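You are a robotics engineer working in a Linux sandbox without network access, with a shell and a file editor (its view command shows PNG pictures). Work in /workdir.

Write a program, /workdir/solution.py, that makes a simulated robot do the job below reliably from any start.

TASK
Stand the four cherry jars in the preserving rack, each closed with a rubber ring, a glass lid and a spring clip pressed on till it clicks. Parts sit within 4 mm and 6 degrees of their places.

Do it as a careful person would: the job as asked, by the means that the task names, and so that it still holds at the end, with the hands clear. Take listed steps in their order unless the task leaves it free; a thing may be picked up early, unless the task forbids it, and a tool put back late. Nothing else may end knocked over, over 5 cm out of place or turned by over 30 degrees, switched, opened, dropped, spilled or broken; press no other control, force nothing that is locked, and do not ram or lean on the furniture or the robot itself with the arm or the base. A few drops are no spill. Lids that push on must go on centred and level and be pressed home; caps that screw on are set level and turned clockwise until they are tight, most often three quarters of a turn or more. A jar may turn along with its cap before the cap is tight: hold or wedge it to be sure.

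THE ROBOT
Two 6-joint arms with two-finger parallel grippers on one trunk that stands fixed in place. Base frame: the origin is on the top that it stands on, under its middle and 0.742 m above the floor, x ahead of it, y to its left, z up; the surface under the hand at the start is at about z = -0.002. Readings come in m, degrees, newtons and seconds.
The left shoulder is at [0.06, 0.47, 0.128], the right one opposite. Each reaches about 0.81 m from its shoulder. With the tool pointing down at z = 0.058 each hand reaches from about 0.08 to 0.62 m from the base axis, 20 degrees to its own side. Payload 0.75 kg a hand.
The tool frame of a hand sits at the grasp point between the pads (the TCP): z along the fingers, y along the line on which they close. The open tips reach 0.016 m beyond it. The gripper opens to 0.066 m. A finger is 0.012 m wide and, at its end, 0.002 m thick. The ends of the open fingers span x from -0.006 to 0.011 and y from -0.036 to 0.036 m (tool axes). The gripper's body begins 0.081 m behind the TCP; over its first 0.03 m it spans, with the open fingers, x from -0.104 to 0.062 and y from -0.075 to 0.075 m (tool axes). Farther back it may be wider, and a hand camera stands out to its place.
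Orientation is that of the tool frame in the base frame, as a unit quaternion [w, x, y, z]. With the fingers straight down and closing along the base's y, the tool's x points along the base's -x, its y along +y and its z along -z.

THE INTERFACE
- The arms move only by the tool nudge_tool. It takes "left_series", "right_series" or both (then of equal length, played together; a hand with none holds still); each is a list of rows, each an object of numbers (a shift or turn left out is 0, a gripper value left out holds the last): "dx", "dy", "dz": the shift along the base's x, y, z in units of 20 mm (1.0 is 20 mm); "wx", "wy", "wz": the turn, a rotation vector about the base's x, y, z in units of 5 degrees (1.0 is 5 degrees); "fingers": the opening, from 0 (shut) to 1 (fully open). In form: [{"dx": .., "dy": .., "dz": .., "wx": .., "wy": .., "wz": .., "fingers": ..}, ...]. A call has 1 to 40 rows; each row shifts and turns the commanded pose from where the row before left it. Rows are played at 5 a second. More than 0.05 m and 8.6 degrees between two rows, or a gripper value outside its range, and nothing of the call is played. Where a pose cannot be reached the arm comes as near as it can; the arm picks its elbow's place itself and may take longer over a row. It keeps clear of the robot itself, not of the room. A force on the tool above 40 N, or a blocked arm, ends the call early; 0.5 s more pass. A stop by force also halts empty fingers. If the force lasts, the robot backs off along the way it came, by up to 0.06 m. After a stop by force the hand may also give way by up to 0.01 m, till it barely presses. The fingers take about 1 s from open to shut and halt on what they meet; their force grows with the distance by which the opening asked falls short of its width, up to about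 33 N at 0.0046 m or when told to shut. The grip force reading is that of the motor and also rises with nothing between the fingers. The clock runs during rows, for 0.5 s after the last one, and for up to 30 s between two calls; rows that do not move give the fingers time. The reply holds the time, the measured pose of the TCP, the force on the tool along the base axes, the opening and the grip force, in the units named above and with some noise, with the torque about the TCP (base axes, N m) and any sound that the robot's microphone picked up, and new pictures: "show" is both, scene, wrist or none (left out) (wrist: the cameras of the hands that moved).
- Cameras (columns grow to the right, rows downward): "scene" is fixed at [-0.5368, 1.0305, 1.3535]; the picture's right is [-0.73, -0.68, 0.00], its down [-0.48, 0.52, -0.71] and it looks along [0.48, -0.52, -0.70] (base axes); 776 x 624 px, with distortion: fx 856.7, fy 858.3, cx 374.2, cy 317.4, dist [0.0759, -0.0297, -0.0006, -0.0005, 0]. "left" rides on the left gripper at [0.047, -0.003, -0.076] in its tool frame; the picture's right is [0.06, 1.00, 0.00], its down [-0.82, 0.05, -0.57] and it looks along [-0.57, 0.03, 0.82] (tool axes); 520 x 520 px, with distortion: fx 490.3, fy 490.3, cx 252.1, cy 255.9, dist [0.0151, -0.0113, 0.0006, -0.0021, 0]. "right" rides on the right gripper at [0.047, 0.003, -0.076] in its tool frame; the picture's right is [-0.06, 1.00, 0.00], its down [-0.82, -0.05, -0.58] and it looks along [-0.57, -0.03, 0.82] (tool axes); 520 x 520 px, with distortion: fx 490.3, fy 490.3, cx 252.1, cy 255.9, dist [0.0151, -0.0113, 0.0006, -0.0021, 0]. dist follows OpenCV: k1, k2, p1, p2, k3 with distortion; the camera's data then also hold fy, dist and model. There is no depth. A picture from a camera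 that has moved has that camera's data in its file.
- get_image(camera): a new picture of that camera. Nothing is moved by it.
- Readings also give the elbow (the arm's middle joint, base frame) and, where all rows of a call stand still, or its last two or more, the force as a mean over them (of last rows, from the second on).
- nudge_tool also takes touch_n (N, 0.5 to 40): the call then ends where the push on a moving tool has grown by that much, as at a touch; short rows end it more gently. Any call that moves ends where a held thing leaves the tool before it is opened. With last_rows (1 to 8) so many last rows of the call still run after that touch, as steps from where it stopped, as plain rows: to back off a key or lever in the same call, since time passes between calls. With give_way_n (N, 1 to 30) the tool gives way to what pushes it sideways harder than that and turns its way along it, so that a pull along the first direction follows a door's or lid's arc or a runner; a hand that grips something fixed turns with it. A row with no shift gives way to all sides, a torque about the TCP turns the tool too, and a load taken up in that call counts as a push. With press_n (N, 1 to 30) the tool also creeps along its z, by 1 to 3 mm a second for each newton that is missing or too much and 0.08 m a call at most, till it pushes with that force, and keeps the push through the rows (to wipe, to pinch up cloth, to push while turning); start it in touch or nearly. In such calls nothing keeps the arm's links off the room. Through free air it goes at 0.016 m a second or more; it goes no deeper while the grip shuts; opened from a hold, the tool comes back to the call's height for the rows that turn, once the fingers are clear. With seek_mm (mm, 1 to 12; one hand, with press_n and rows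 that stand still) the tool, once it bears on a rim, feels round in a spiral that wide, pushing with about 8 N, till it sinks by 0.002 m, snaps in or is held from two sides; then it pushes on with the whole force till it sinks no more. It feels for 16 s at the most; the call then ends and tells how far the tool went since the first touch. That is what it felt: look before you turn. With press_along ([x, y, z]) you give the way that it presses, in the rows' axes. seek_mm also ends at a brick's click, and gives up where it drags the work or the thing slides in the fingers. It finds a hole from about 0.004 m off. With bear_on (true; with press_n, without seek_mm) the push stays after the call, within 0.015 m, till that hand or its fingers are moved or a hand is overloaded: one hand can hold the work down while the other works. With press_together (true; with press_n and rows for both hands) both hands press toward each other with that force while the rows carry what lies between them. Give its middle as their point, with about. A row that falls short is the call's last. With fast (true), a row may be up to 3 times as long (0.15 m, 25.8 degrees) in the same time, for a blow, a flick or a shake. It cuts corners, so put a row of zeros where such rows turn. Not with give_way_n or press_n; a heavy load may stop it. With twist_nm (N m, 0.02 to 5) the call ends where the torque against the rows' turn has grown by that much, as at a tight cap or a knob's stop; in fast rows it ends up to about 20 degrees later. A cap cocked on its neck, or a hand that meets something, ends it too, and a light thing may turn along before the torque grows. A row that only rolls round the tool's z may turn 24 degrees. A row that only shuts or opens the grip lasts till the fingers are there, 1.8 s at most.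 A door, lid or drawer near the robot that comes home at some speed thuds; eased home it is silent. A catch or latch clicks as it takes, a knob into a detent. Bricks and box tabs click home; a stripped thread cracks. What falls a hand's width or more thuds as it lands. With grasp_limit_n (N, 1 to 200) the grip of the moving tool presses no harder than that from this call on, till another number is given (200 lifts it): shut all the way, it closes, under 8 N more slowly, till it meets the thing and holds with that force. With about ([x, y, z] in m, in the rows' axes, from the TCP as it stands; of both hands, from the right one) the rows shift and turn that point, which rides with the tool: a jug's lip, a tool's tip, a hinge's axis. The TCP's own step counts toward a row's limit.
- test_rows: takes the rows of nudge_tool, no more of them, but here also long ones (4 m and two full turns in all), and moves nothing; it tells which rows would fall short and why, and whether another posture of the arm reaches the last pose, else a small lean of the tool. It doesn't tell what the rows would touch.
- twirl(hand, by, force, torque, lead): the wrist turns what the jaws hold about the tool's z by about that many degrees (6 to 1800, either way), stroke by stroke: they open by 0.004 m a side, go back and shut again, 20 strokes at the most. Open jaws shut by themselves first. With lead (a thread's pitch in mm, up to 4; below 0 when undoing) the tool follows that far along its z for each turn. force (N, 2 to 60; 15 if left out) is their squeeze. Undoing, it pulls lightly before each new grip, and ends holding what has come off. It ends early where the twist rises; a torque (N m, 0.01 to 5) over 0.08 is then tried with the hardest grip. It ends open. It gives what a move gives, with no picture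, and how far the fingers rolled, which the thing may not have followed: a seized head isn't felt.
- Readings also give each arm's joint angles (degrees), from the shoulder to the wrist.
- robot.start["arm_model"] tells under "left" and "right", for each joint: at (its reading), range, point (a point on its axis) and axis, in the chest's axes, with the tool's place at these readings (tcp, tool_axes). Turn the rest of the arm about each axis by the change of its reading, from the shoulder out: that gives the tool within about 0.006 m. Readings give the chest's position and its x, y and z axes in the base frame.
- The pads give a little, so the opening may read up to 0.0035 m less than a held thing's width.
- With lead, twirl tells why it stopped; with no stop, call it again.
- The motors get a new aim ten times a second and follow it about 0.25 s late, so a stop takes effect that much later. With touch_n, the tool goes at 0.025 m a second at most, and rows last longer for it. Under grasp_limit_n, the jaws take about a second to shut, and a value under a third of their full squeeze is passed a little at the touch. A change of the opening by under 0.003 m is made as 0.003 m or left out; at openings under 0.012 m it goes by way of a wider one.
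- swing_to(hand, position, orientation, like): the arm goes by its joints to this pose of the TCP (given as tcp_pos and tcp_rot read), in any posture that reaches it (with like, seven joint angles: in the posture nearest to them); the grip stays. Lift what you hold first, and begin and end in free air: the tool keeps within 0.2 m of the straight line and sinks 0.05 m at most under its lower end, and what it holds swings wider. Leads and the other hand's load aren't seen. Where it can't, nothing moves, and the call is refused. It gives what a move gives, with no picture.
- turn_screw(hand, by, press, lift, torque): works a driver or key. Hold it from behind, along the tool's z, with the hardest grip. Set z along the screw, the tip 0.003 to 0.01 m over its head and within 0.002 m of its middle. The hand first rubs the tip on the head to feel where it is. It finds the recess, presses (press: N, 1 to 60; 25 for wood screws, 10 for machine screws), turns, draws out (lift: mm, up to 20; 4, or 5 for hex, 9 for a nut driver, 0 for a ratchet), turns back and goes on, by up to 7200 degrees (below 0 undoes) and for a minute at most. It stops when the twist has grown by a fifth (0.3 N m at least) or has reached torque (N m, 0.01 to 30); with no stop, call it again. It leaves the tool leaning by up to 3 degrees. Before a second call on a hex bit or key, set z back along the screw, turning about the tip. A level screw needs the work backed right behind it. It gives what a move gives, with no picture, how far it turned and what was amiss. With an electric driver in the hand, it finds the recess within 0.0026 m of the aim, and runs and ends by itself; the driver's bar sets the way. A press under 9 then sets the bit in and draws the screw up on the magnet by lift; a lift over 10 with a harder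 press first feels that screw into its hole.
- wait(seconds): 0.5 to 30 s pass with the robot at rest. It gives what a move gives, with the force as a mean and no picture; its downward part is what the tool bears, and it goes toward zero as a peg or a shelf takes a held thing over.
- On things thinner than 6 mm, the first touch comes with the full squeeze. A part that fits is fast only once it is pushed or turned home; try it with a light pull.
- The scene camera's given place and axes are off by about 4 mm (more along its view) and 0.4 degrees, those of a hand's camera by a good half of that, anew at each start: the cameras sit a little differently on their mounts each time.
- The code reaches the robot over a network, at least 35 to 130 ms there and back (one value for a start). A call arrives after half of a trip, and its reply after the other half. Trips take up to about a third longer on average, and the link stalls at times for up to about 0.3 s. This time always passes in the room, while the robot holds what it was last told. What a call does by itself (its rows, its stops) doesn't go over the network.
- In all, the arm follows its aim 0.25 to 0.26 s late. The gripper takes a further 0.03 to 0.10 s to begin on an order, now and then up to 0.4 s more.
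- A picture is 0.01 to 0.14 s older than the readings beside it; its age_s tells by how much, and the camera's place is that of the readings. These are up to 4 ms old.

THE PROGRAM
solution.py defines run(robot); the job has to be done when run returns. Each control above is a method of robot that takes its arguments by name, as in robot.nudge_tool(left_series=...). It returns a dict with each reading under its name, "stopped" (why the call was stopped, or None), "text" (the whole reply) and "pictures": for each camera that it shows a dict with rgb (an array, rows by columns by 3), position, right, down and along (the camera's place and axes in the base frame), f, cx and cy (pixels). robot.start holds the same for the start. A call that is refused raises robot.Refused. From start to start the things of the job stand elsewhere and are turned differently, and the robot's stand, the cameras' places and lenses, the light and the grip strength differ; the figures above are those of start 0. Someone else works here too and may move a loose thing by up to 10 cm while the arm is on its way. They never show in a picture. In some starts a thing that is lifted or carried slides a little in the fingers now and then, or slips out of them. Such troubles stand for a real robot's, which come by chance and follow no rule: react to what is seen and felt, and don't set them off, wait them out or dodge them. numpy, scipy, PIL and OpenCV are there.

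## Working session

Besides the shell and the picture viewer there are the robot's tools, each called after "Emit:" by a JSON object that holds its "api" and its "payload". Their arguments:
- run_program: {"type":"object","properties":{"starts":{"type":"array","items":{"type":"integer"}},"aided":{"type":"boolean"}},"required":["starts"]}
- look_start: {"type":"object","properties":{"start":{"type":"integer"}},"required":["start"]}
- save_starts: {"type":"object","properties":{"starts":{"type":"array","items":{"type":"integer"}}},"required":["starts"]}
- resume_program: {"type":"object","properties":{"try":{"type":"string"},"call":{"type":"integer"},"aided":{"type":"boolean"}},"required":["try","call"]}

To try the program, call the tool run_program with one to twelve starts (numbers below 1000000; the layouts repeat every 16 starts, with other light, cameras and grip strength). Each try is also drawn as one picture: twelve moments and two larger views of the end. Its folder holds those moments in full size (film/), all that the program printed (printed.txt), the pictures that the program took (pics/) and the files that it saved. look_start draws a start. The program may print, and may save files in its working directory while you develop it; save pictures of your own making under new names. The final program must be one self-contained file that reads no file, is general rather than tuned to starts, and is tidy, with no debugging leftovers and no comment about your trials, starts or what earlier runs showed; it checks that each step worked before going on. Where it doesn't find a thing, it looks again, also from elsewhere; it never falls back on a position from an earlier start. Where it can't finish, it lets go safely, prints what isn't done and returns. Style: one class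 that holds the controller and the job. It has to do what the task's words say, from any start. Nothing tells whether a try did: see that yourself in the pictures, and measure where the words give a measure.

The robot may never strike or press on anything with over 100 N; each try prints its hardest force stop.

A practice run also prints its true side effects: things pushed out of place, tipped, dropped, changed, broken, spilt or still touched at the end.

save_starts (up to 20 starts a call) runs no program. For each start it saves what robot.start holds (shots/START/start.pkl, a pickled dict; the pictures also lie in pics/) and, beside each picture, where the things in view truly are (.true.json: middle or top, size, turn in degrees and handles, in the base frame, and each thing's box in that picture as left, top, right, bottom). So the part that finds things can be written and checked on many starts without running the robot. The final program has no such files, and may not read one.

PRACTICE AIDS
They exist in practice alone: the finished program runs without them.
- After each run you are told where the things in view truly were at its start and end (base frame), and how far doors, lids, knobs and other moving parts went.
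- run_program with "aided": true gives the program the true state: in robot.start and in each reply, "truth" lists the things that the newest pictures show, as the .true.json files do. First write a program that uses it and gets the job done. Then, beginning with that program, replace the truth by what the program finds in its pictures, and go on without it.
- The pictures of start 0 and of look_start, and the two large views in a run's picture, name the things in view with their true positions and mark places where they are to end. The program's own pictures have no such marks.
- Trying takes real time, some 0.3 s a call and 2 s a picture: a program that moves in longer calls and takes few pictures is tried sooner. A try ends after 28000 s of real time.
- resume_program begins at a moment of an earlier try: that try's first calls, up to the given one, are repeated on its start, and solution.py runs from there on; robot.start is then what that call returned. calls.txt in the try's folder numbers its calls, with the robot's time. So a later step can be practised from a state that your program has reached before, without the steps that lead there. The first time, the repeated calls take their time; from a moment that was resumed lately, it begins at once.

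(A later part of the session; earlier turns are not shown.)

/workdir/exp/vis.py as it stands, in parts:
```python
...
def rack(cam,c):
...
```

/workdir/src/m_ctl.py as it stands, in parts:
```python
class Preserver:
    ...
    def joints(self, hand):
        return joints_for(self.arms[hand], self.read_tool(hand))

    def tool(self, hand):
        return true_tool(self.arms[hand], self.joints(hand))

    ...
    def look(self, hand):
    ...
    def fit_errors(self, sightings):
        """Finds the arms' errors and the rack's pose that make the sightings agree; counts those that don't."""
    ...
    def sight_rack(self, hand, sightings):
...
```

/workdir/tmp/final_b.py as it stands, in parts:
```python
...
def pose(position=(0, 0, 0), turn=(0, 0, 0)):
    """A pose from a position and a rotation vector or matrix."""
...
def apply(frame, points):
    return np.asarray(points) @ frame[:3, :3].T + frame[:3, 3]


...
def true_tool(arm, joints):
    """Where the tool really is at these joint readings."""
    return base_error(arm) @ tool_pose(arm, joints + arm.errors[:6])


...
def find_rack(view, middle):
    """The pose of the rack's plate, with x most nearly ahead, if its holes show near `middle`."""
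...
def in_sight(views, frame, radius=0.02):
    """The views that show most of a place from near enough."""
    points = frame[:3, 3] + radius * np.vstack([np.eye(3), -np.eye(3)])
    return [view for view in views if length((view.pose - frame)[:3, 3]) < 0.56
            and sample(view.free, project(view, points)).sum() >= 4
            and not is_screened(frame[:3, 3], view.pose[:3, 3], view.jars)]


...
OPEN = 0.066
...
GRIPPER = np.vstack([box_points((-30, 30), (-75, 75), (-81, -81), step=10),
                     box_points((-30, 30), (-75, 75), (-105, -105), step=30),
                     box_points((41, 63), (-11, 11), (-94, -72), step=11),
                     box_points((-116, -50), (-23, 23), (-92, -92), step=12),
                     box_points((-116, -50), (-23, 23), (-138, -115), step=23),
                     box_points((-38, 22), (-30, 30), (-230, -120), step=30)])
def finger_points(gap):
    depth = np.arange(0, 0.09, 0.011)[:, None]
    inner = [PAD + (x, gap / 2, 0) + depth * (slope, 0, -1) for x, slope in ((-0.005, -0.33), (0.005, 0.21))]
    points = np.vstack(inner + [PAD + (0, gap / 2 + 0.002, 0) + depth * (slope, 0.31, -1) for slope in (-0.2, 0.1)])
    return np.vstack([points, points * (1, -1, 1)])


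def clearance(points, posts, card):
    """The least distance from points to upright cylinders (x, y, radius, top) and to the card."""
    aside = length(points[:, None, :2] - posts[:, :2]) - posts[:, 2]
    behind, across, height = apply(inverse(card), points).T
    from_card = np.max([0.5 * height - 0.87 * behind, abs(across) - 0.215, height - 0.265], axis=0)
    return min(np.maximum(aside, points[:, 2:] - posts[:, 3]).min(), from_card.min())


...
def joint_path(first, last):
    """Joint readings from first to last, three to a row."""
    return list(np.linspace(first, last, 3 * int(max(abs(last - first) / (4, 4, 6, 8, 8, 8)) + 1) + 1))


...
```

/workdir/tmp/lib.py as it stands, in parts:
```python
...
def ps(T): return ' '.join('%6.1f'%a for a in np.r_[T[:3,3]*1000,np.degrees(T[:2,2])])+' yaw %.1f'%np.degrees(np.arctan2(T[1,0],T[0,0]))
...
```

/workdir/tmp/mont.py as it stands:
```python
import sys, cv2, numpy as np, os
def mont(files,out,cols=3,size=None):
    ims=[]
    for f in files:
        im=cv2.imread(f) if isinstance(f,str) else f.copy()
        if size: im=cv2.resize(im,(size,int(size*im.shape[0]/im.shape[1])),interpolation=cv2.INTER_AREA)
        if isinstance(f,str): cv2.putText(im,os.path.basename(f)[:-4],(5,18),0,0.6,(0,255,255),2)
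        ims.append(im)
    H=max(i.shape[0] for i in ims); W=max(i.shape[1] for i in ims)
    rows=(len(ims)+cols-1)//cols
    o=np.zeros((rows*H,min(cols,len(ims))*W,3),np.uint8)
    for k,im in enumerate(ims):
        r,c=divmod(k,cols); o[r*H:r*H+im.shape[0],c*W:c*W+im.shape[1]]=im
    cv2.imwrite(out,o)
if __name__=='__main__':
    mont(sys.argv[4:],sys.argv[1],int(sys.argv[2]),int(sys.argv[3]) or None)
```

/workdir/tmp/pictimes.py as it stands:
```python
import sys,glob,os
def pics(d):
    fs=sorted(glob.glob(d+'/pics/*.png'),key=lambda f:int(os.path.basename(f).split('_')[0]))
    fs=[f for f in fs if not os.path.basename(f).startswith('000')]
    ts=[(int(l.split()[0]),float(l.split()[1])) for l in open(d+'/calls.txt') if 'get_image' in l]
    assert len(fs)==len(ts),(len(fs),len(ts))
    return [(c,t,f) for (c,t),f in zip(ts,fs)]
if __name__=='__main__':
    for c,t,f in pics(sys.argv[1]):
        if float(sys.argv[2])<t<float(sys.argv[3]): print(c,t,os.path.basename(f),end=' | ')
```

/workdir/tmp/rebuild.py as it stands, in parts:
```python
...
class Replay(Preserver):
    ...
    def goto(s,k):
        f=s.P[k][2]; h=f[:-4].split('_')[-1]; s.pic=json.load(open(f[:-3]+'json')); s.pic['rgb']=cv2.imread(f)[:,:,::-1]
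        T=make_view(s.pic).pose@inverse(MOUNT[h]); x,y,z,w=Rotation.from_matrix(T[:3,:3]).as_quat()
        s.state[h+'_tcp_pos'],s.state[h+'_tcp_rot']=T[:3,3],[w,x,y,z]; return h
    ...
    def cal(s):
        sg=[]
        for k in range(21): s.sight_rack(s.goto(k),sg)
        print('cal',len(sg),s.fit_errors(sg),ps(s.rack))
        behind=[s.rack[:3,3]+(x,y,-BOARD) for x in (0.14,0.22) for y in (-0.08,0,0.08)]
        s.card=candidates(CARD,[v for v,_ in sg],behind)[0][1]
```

View /workdir/tmp/last.png

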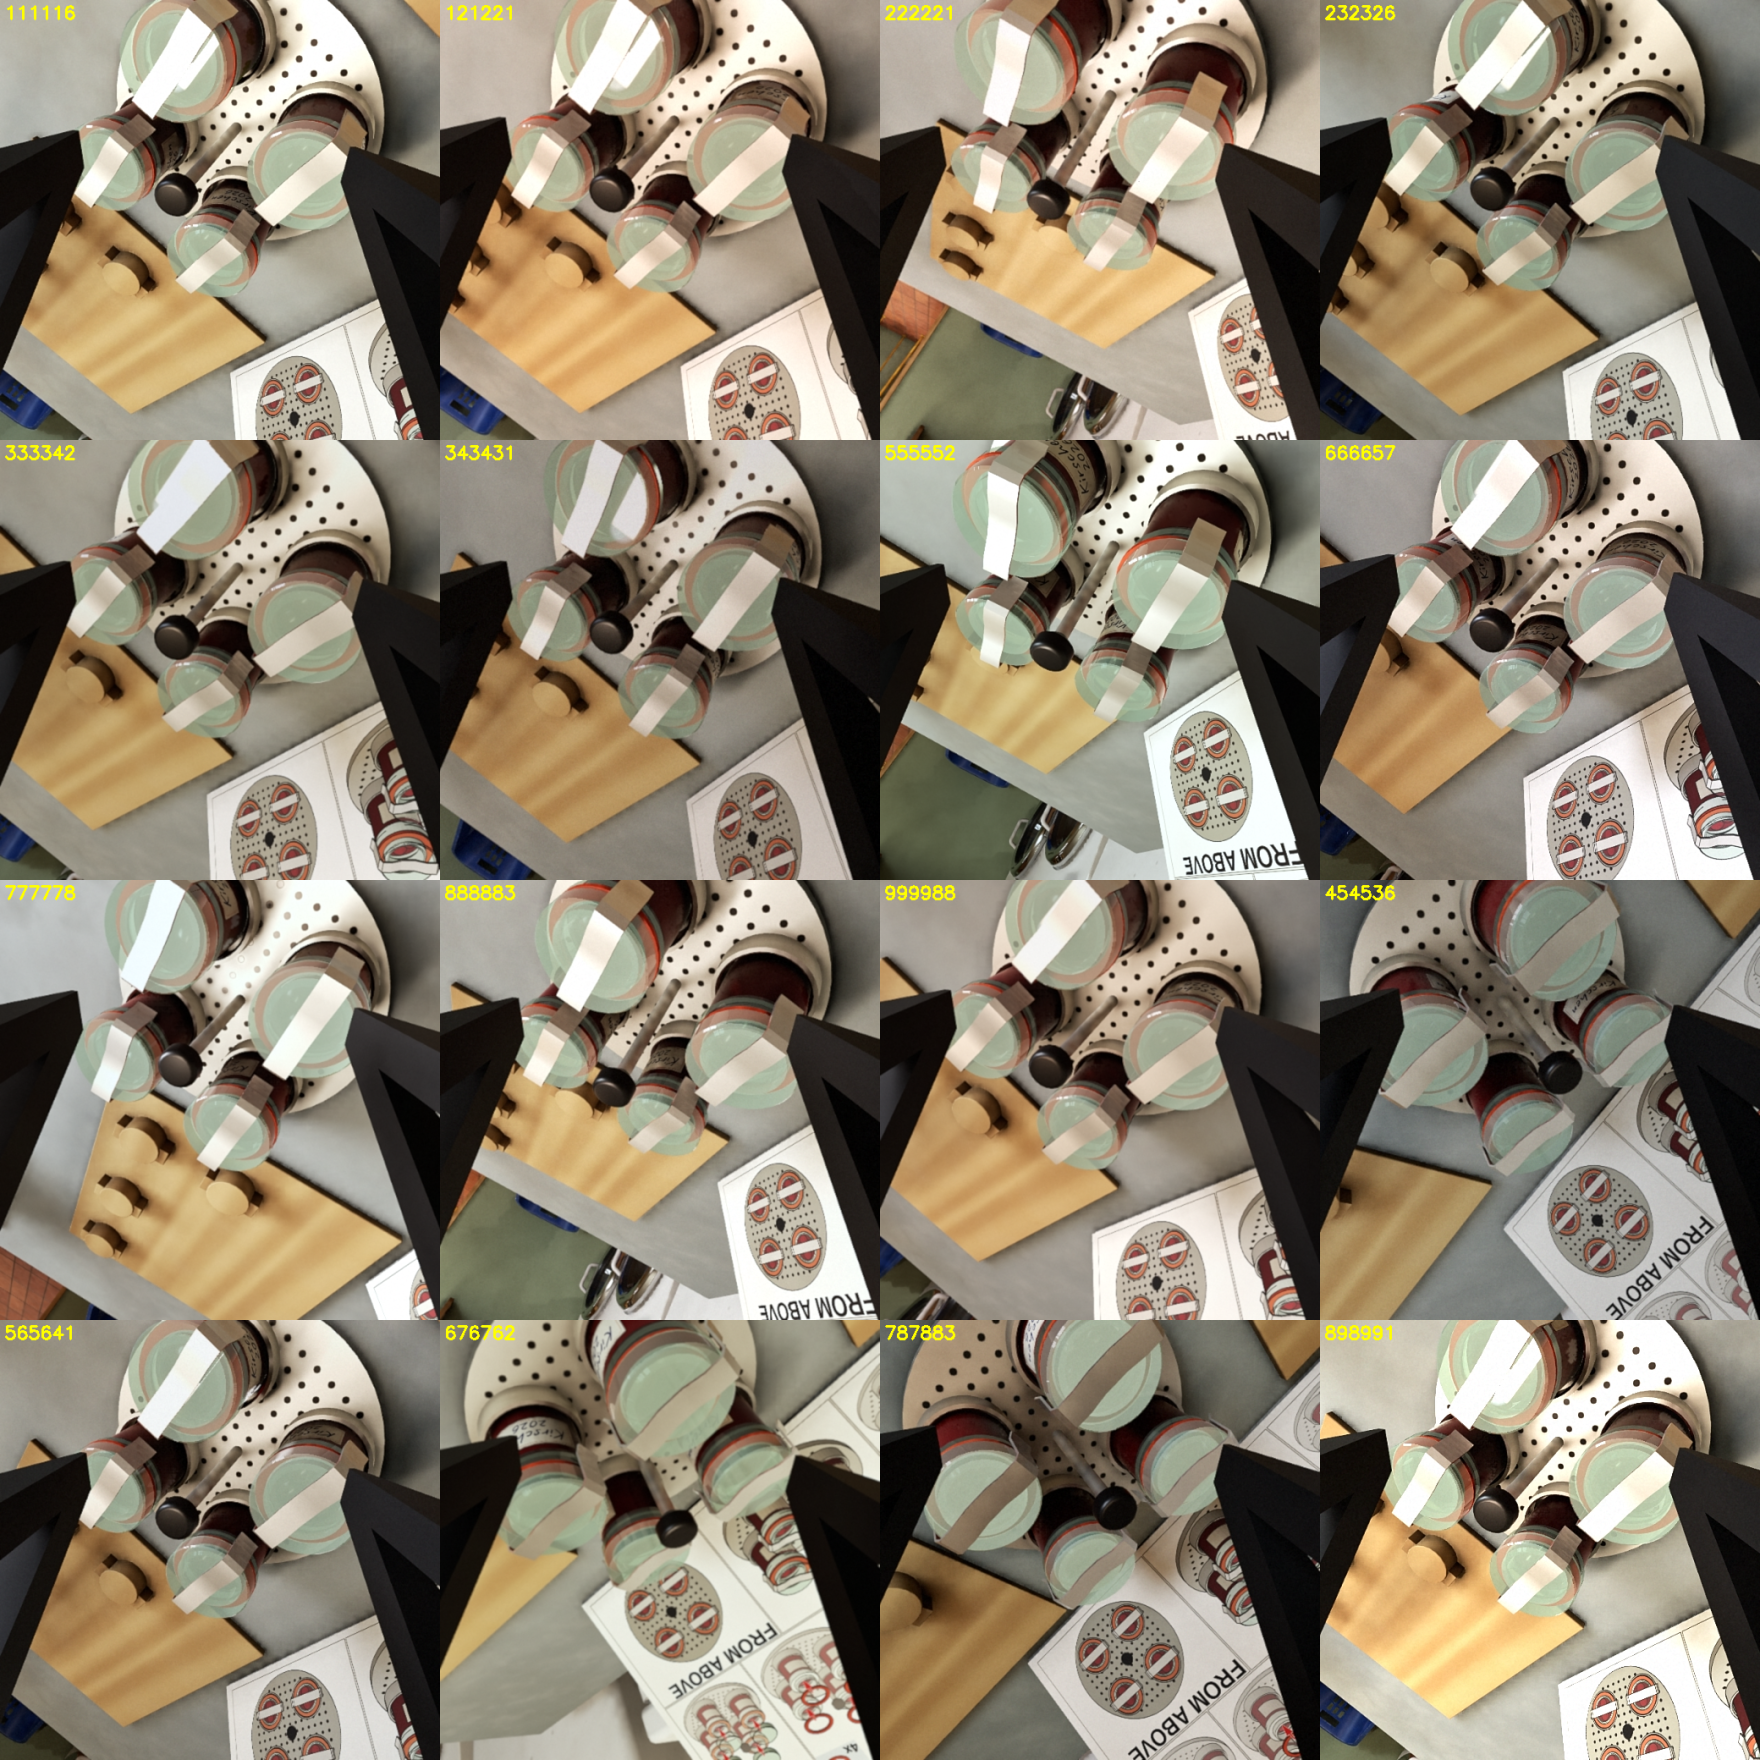

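```bash
cd /workdir && python3 - <<'E'
import numpy as np
# true end values from the run replies: rack (x, y, turn), jars (x, y), listed clips' turns
D={111116:((333,41,-92),[(290,-1),(378,83),(291,83),(377,-3)],[-90,-91,-91]),
222221:((345,-51,-82),[(310,-98),(297,-12),(381,-1),(395,-88)],[-84,97,-82]),
333342:((366,88,-91),[(407,44),(323,131),(411,128),(321,46)],[-91,89,89]),
555552:((386,-43,-76),[(356,-95),(416,10),(332,-12),(439,-73)],[105,104,104]),
666657:((385,-4,-93),[(341,-45),(344,40),(429,37),(428,-48)],[-93,88,88]),
777778:((294,-41,-87),[(255,-86),(248,0),(334,6),(339,-82)],[90,94,92]),
888883:((389,-48,-89),[(432,-90),(433,-5),(345,-6),(347,-91)],[91,91,-90]),
999988:((368,31,-4),[(323,-8),(327,78),(414,70),(409,-16)],[86,84,-94]),
121221:((333,-20,-93),[(290,-60),(378,23),(295,25),(373,-63)],[-92,88,-95]),
232326:((307,72,85),[(260,32),(354,111),(270,118),(345,25)],[84,-95,84]),
343431:((357,-7,-83),[(407,-46),(394,41),(320,-54),(310,32)],[98,95,97]),
454536:((352,62,-103),[(384,9),(299,31),(322,114),(404,94)],[-105,74,-104]),
565641:((335,81,-91),[(292,37),(377,124),(291,125),(378,38)],[91,91,-90]),
676762:((401,-6,174),[(437,-53),(448,30),(363,41),(354,-44)],[84,-95,85]),
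787883:((391,-7,-99),[(426,-55),(440,29),(355,44),(341,-42)],[79,79,-101]),
898991:((327,52,-91),[(284,8),(284,95),(371,94),(371,8)],[-90,-90,-89])}
W=[];A=[]
for s,((x,y,t),J,C) in D.items():
    col=x+1j*y+np.array([43+43j,43-43j,-43+43j,-43-43j])*np.exp(1j*np.radians(t))
    W.append(max(abs(col-(a+1j*b)).min() for a,b in J)); A.append(max(abs((c-t+45)%90-45) for c in C))
print('worst jar offset mm',np.round(W,1),'worst clip turn',A)
E
cat > tmp/t_rack.py <<'E'
exec(open('/workdir/tmp/rebuild.py').read())
s=Replay('041_start454536'); s.cal(); R0=s.rack.copy(); ims=[]
for k in range(21,75):
    h=s.goto(k); v=s.look(h)
    if not in_sight([v],R0): continue
    f=find_rack(v,R0[:3,3]+(0.02,0.01,0))
    if f: print(s.P[k][:2],os.path.basename(s.P[k][2]),f.sure,np.round((f.pose-R0)[:2,3]*1000),'tool',np.round(s.tool(h)[:3,3],2))
E
timeout 500 python3 tmp/t_rack.py; python3 tmp/mont.py tmp/m.png 3 560 $(ls runs/041_start454536/film/*.png | head -6)
```

```text
worst jar offset mm [2.6 2.5 2.6 1.9 2.6 1.9 1.9 1.6 2.7 2.2 2.6 2.3 1.9 2.3 1.8 1.9] worst clip turn [2, 2, 0, 1, 1, 3, 1, 2, 2, 1, 2, 3, 2, 1, 2, 2]
cal 21 9  350.5   58.1   10.4    0.0    0.0 yaw -13.6
(52, 113.3) 067_left.png True [8. 3.] tool [0.27 0.14 0.25]
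(54, 116.5) 070_left.png True [10.  7.] tool [0.27 0.06 0.2 ]
(56, 119.7) 072_left.png True [ 7. 13.] tool [0.23 0.07 0.22]
(58, 123.4) 075_left.png True [10. 10.] tool [0.32 0.15 0.2 ]
(60, 127.4) 077_left.png True [8. 3.] tool [0.32 0.1  0.13]
(62, 131.8) 080_left.png True [7. 5.] tool [0.18 0.22 0.24]
(64, 139.9) 083_left.png True [7. 0.] tool [0.19 0.06 0.2 ]
(66, 148.2) 086_left.png True [ 2. -1.] tool [0.27 0.11 0.19]
(68, 151.4) 088_left.png True [-1.  0.] tool [0.35 0.16 0.26]
(70, 156.2) 091_left.png True [7. 3.] tool [0.37 0.23 0.19]
(74, 165.2) 096_right.png True [-0. -0.] tool [ 0.28 -0.03  0.26]
(76, 168.3) 098_right.png True [-0. -0.] tool [0.26 0.03 0.2 ]
(78, 171.7) 100_right.png True [ 0. -0.] tool [0.22 0.03 0.23]
(80, 175.3) 103_right.png True [-0. -0.] tool [ 0.32 -0.03  0.2 ]
(82, 179.3) 105_right.png True [0. 0.] tool [0.32 0.02 0.13]
(84, 184.1) 107_right.png True [ 0. -0.] tool [ 0.2  -0.12  0.24]
(86, 189.0) 110_right.png True [-0.  0.] tool [0.19 0.03 0.2 ]
(88, 192.4) 112_right.png True [-0.  0.] tool [ 0.27 -0.    0.2 ]
(90, 195.6) 114_right.png True [-0.  0.] tool [ 0.36 -0.04  0.26]
(92, 200.0) 117_right.png True [-0.  0.] tool [ 0.39 -0.11  0.2 ]
(94, 204.0) 119_left.png True [7. 2.] tool [0.18 0.31 0.29]
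(99, 217.7) 125_left.png True [7. 1.] tool [0.25 0.17 0.25]
(111, 238.9) 139_left.png True [7. 1.] tool [0.16 0.36 0.25]
(115, 246.2) 143_left.png True [7. 2.] tool [0.18 0.31 0.28]
(120, 258.1) 149_right.png True [ 0. -0.] tool [ 0.25 -0.17  0.25]
(136, 286.4) 167_right.png True [ 0. -0.] tool [ 0.21 -0.2   0.29]
(139, 311.3) 171_left.png True [9. 6.] tool [0.32 0.14 0.2 ]
(141, 314.6) 173_left.png True [9. 2.] tool [0.27 0.05 0.2 ]
(160, 347.7) 194_right.png True [ 0. -0.] tool [ 0.21 -0.2   0.29]
(168, 366.0) 203_left.png True [6. 1.] tool [0.27 0.09 0.2 ]
(170, 369.6) 205_left.png True [8. 3.] tool [0.36 0.15 0.2 ]
(188, 407.8) 225_left.png False [-3.  2.] tool [0.4  0.09 0.09]
```

View /workdir/tmp/m.png

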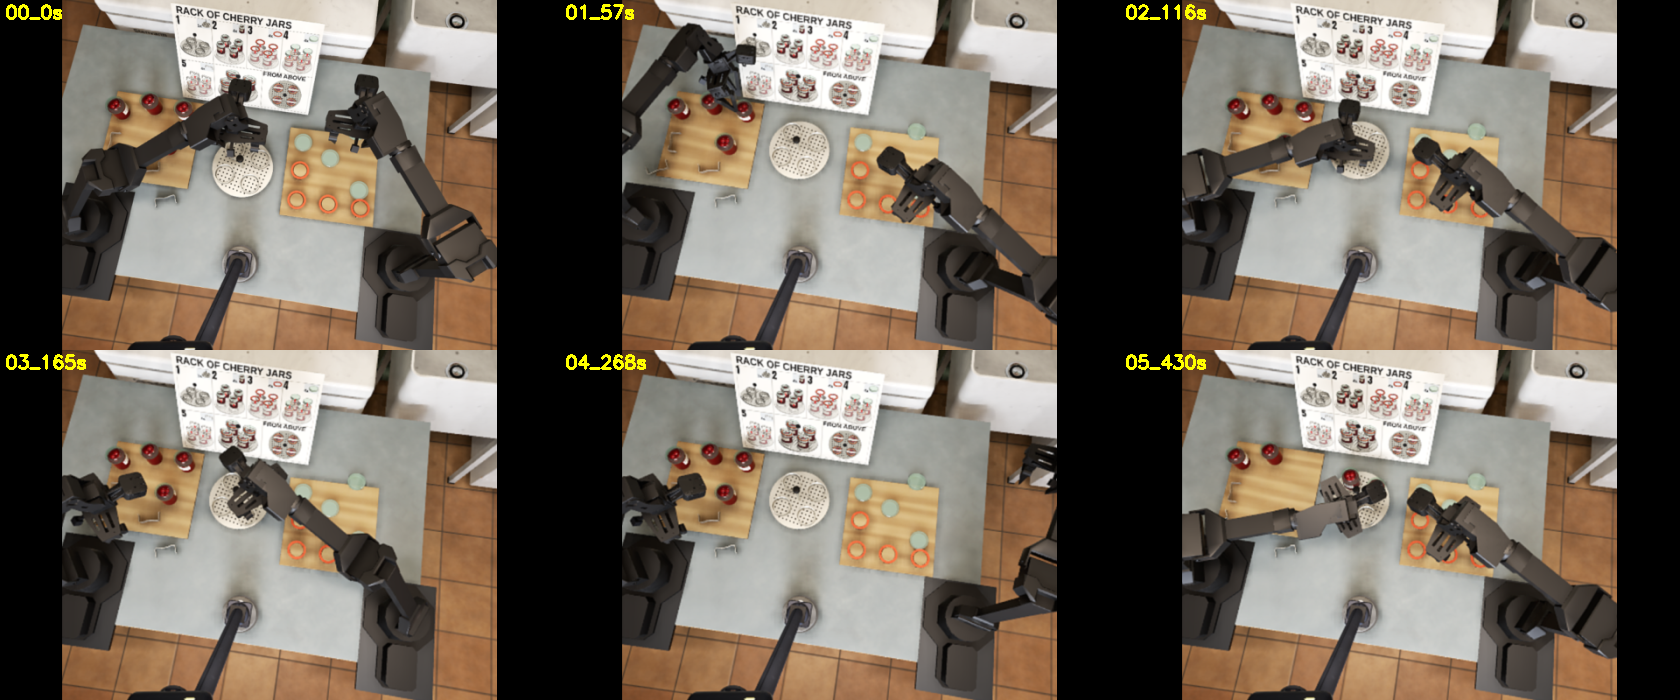

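```bash
cd /workdir && cat > tmp/t_rack2.py <<'E'
exec(open('/workdir/tmp/rebuild.py').read())
for run in ('041_start454536','035_start160000'):
    s=Replay(run); sg=[]
    for k in range(21,42): s.sight_rack(s.goto(k),sg)
    print(run,'second round',len(sg),s.fit_errors(sg),ps(s.rack)); z=s.rack[2,3]; last=None
    for k in range(0,21):
        sg=[]; h=s.goto(k); s.sight_rack(h,sg); arm=s.arms[h]; q=s.joints(h)
        pts=np.vstack([GRIPPER,finger_points(OPEN)])
        def gap(T,R): return clearance(apply(T,pts),np.array([(*R[:2,3],0.011,z+0.106)]),pose((5,0,0)))
        way='' if not last or last[0]!=h else 'least gap to knob on the direct way from the last view %.0f mm'%(1000*min(gap(true_tool(arm,j),last[2]) for j in joint_path(last[1],q)))
        print(k,h,s.P[k][:2],bool(sg),'rack',np.round(s.rack[:2,3]*1000),'tcp',np.round(s.tool(h)[:3,3]*1000),way)
        last=(h,q,s.rack)
E
timeout 550 python3 tmp/t_rack2.py
```

```text
041_start454536 second round 21 0  351.3   61.6    6.9    0.0    0.0 yaw -13.3
0 left (7, 15.1) True rack [295.  41.] tcp [286.  98. 252.] 
1 left (9, 18.3) True rack [295.  42.] tcp [223.  80. 193.] least gap to knob on the direct way from the last view 70 mm
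2 left (11, 21.2) True rack [295.  42.] tcp [181.  95. 219.] least gap to knob on the direct way from the last view 72 mm
3 left (13, 25.0) True rack [295.  41.] tcp [296. 133. 204.] least gap to knob on the direct way from the last view 85 mm
4 left (15, 29.0) True rack [351.  62.] tcp [269.  98. 114.] least gap to knob on the direct way from the last view 40 mm
5 left (17, 33.4) True rack [351.  62.] tcp [216. 253. 239.] least gap to knob on the direct way from the last view 46 mm
6 left (19, 41.8) True rack [351.  62.] tcp [198. 104. 185.] least gap to knob on the direct way from the last view 125 mm
7 left (21, 49.7) True rack [351.  61.] tcp [291. 130. 201.] least gap to knob on the direct way from the last view 78 mm
8 left (23, 53.1) True rack [351.  62.] tcp [380. 164. 262.] least gap to knob on the direct way from the last view 85 mm
9 left (25, 57.5) True rack [351.  62.] tcp [416. 233. 190.] least gap to knob on the direct way from the last view 112 mm
10 right (29, 67.7) True rack [351.  61.] tcp [298. -32. 234.] 
11 right (31, 70.8) True rack [351.  62.] tcp [276.  20. 200.] least gap to knob on the direct way from the last view 76 mm
12 right (33, 74.6) True rack [351.  62.] tcp [234.   8. 226.] least gap to knob on the direct way from the last view 76 mm
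13 right (35, 78.0) True rack [351.  62.] tcp [348. -31. 205.] least gap to knob on the direct way from the last view 91 mm
14 right (37, 82.0) True rack [351.  62.] tcp [329.   9. 124.] least gap to knob on the direct way from the last view 38 mm
15 right (39, 86.7) True rack [351.  61.] tcp [ 237. -148.  241.] least gap to knob on the direct way from the last view 40 mm
16 right (41, 91.3) True rack [351.  61.] tcp [198.   1. 192.] least gap to knob on the direct way from the last view 128 mm
17 right (43, 95.1) True rack [351.  62.] tcp [294. -17. 201.] least gap to knob on the direct way from the last view 83 mm
18 right (45, 98.4) True rack [352.  61.] tcp [384. -48. 258.] least gap to knob on the direct way from the last view 86 mm
19 right (47, 102.8) True rack [351.  61.] tcp [427. -97. 196.] least gap to knob on the direct way from the last view 111 mm
20 left (49, 108.0) True rack [351.  62.] tcp [167. 315. 268.] 
035_start160000 second round 21 0  373.4  110.3    3.3    0.0    0.0 yaw 14.4
0 left (7, 15.0) True rack [378.  59.] tcp [297. 100. 252.] 
1 left (9, 18.2) True rack [378.  60.] tcp [281.  72. 190.] least gap to knob on the direct way from the last view 80 mm
2 left (11, 21.6) True rack [378.  60.] tcp [242.  88. 209.] least gap to knob on the direct way from the last view 81 mm
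3 left (13, 25.2) True rack [378.  59.] tcp [344. 146. 179.] least gap to knob on the direct way from the last view 65 mm
4 left (15, 29.2) True rack [373. 110.] tcp [348.  92. 130.] least gap to knob on the direct way from the last view 32 mm
5 left (17, 34.7) True rack [374. 111.] tcp [219. 290. 230.] least gap to knob on the direct way from the last view 6 mm
6 left (19, 39.1) True rack [373. 111.] tcp [206. 119. 197.] least gap to knob on the direct way from the last view 126 mm
7 left (21, 42.7) True rack [373. 110.] tcp [290. 175. 177.] least gap to knob on the direct way from the last view 69 mm
8 left (23, 46.2) True rack [373. 110.] tcp [376. 215. 244.] least gap to knob on the direct way from the last view 69 mm
9 left (25, 50.6) True rack [373. 111.] tcp [412. 260. 186.] least gap to knob on the direct way from the last view 102 mm
10 right (29, 60.8) True rack [373. 110.] tcp [311. -12. 246.] 
11 right (31, 64.3) True rack [373. 110.] tcp [267.  48. 172.] least gap to knob on the direct way from the last view 99 mm
12 right (33, 67.5) True rack [373. 110.] tcp [242.  54. 209.] least gap to knob on the direct way from the last view 99 mm
13 right (35, 70.7) True rack [373. 111.] tcp [355.  12. 177.] least gap to knob on the direct way from the last view 66 mm
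14 right (37, 74.8) True rack [373. 110.] tcp [328.  47. 121.] least gap to knob on the direct way from the last view 54 mm
15 right (39, 79.8) True rack [374. 110.] tcp [ 258. -102.  233.] least gap to knob on the direct way from the last view 54 mm
16 right (41, 84.2) True rack [373. 111.] tcp [203.  53. 182.] least gap to knob on the direct way from the last view 134 mm
17 right (43, 87.6) True rack [374. 110.] tcp [305.  23. 179.] least gap to knob on the direct way from the last view 71 mm
18 right (45, 90.8) True rack [373. 110.] tcp [390. -14. 234.] least gap to knob on the direct way from the last view 71 mm
19 right (47, 95.4) True rack [374. 111.] tcp [411. -55. 168.] least gap to knob on the direct way from the last view 105 mm
20 left (49, 100.4) True rack [373. 110.] tcp [191. 328. 295.] 
```

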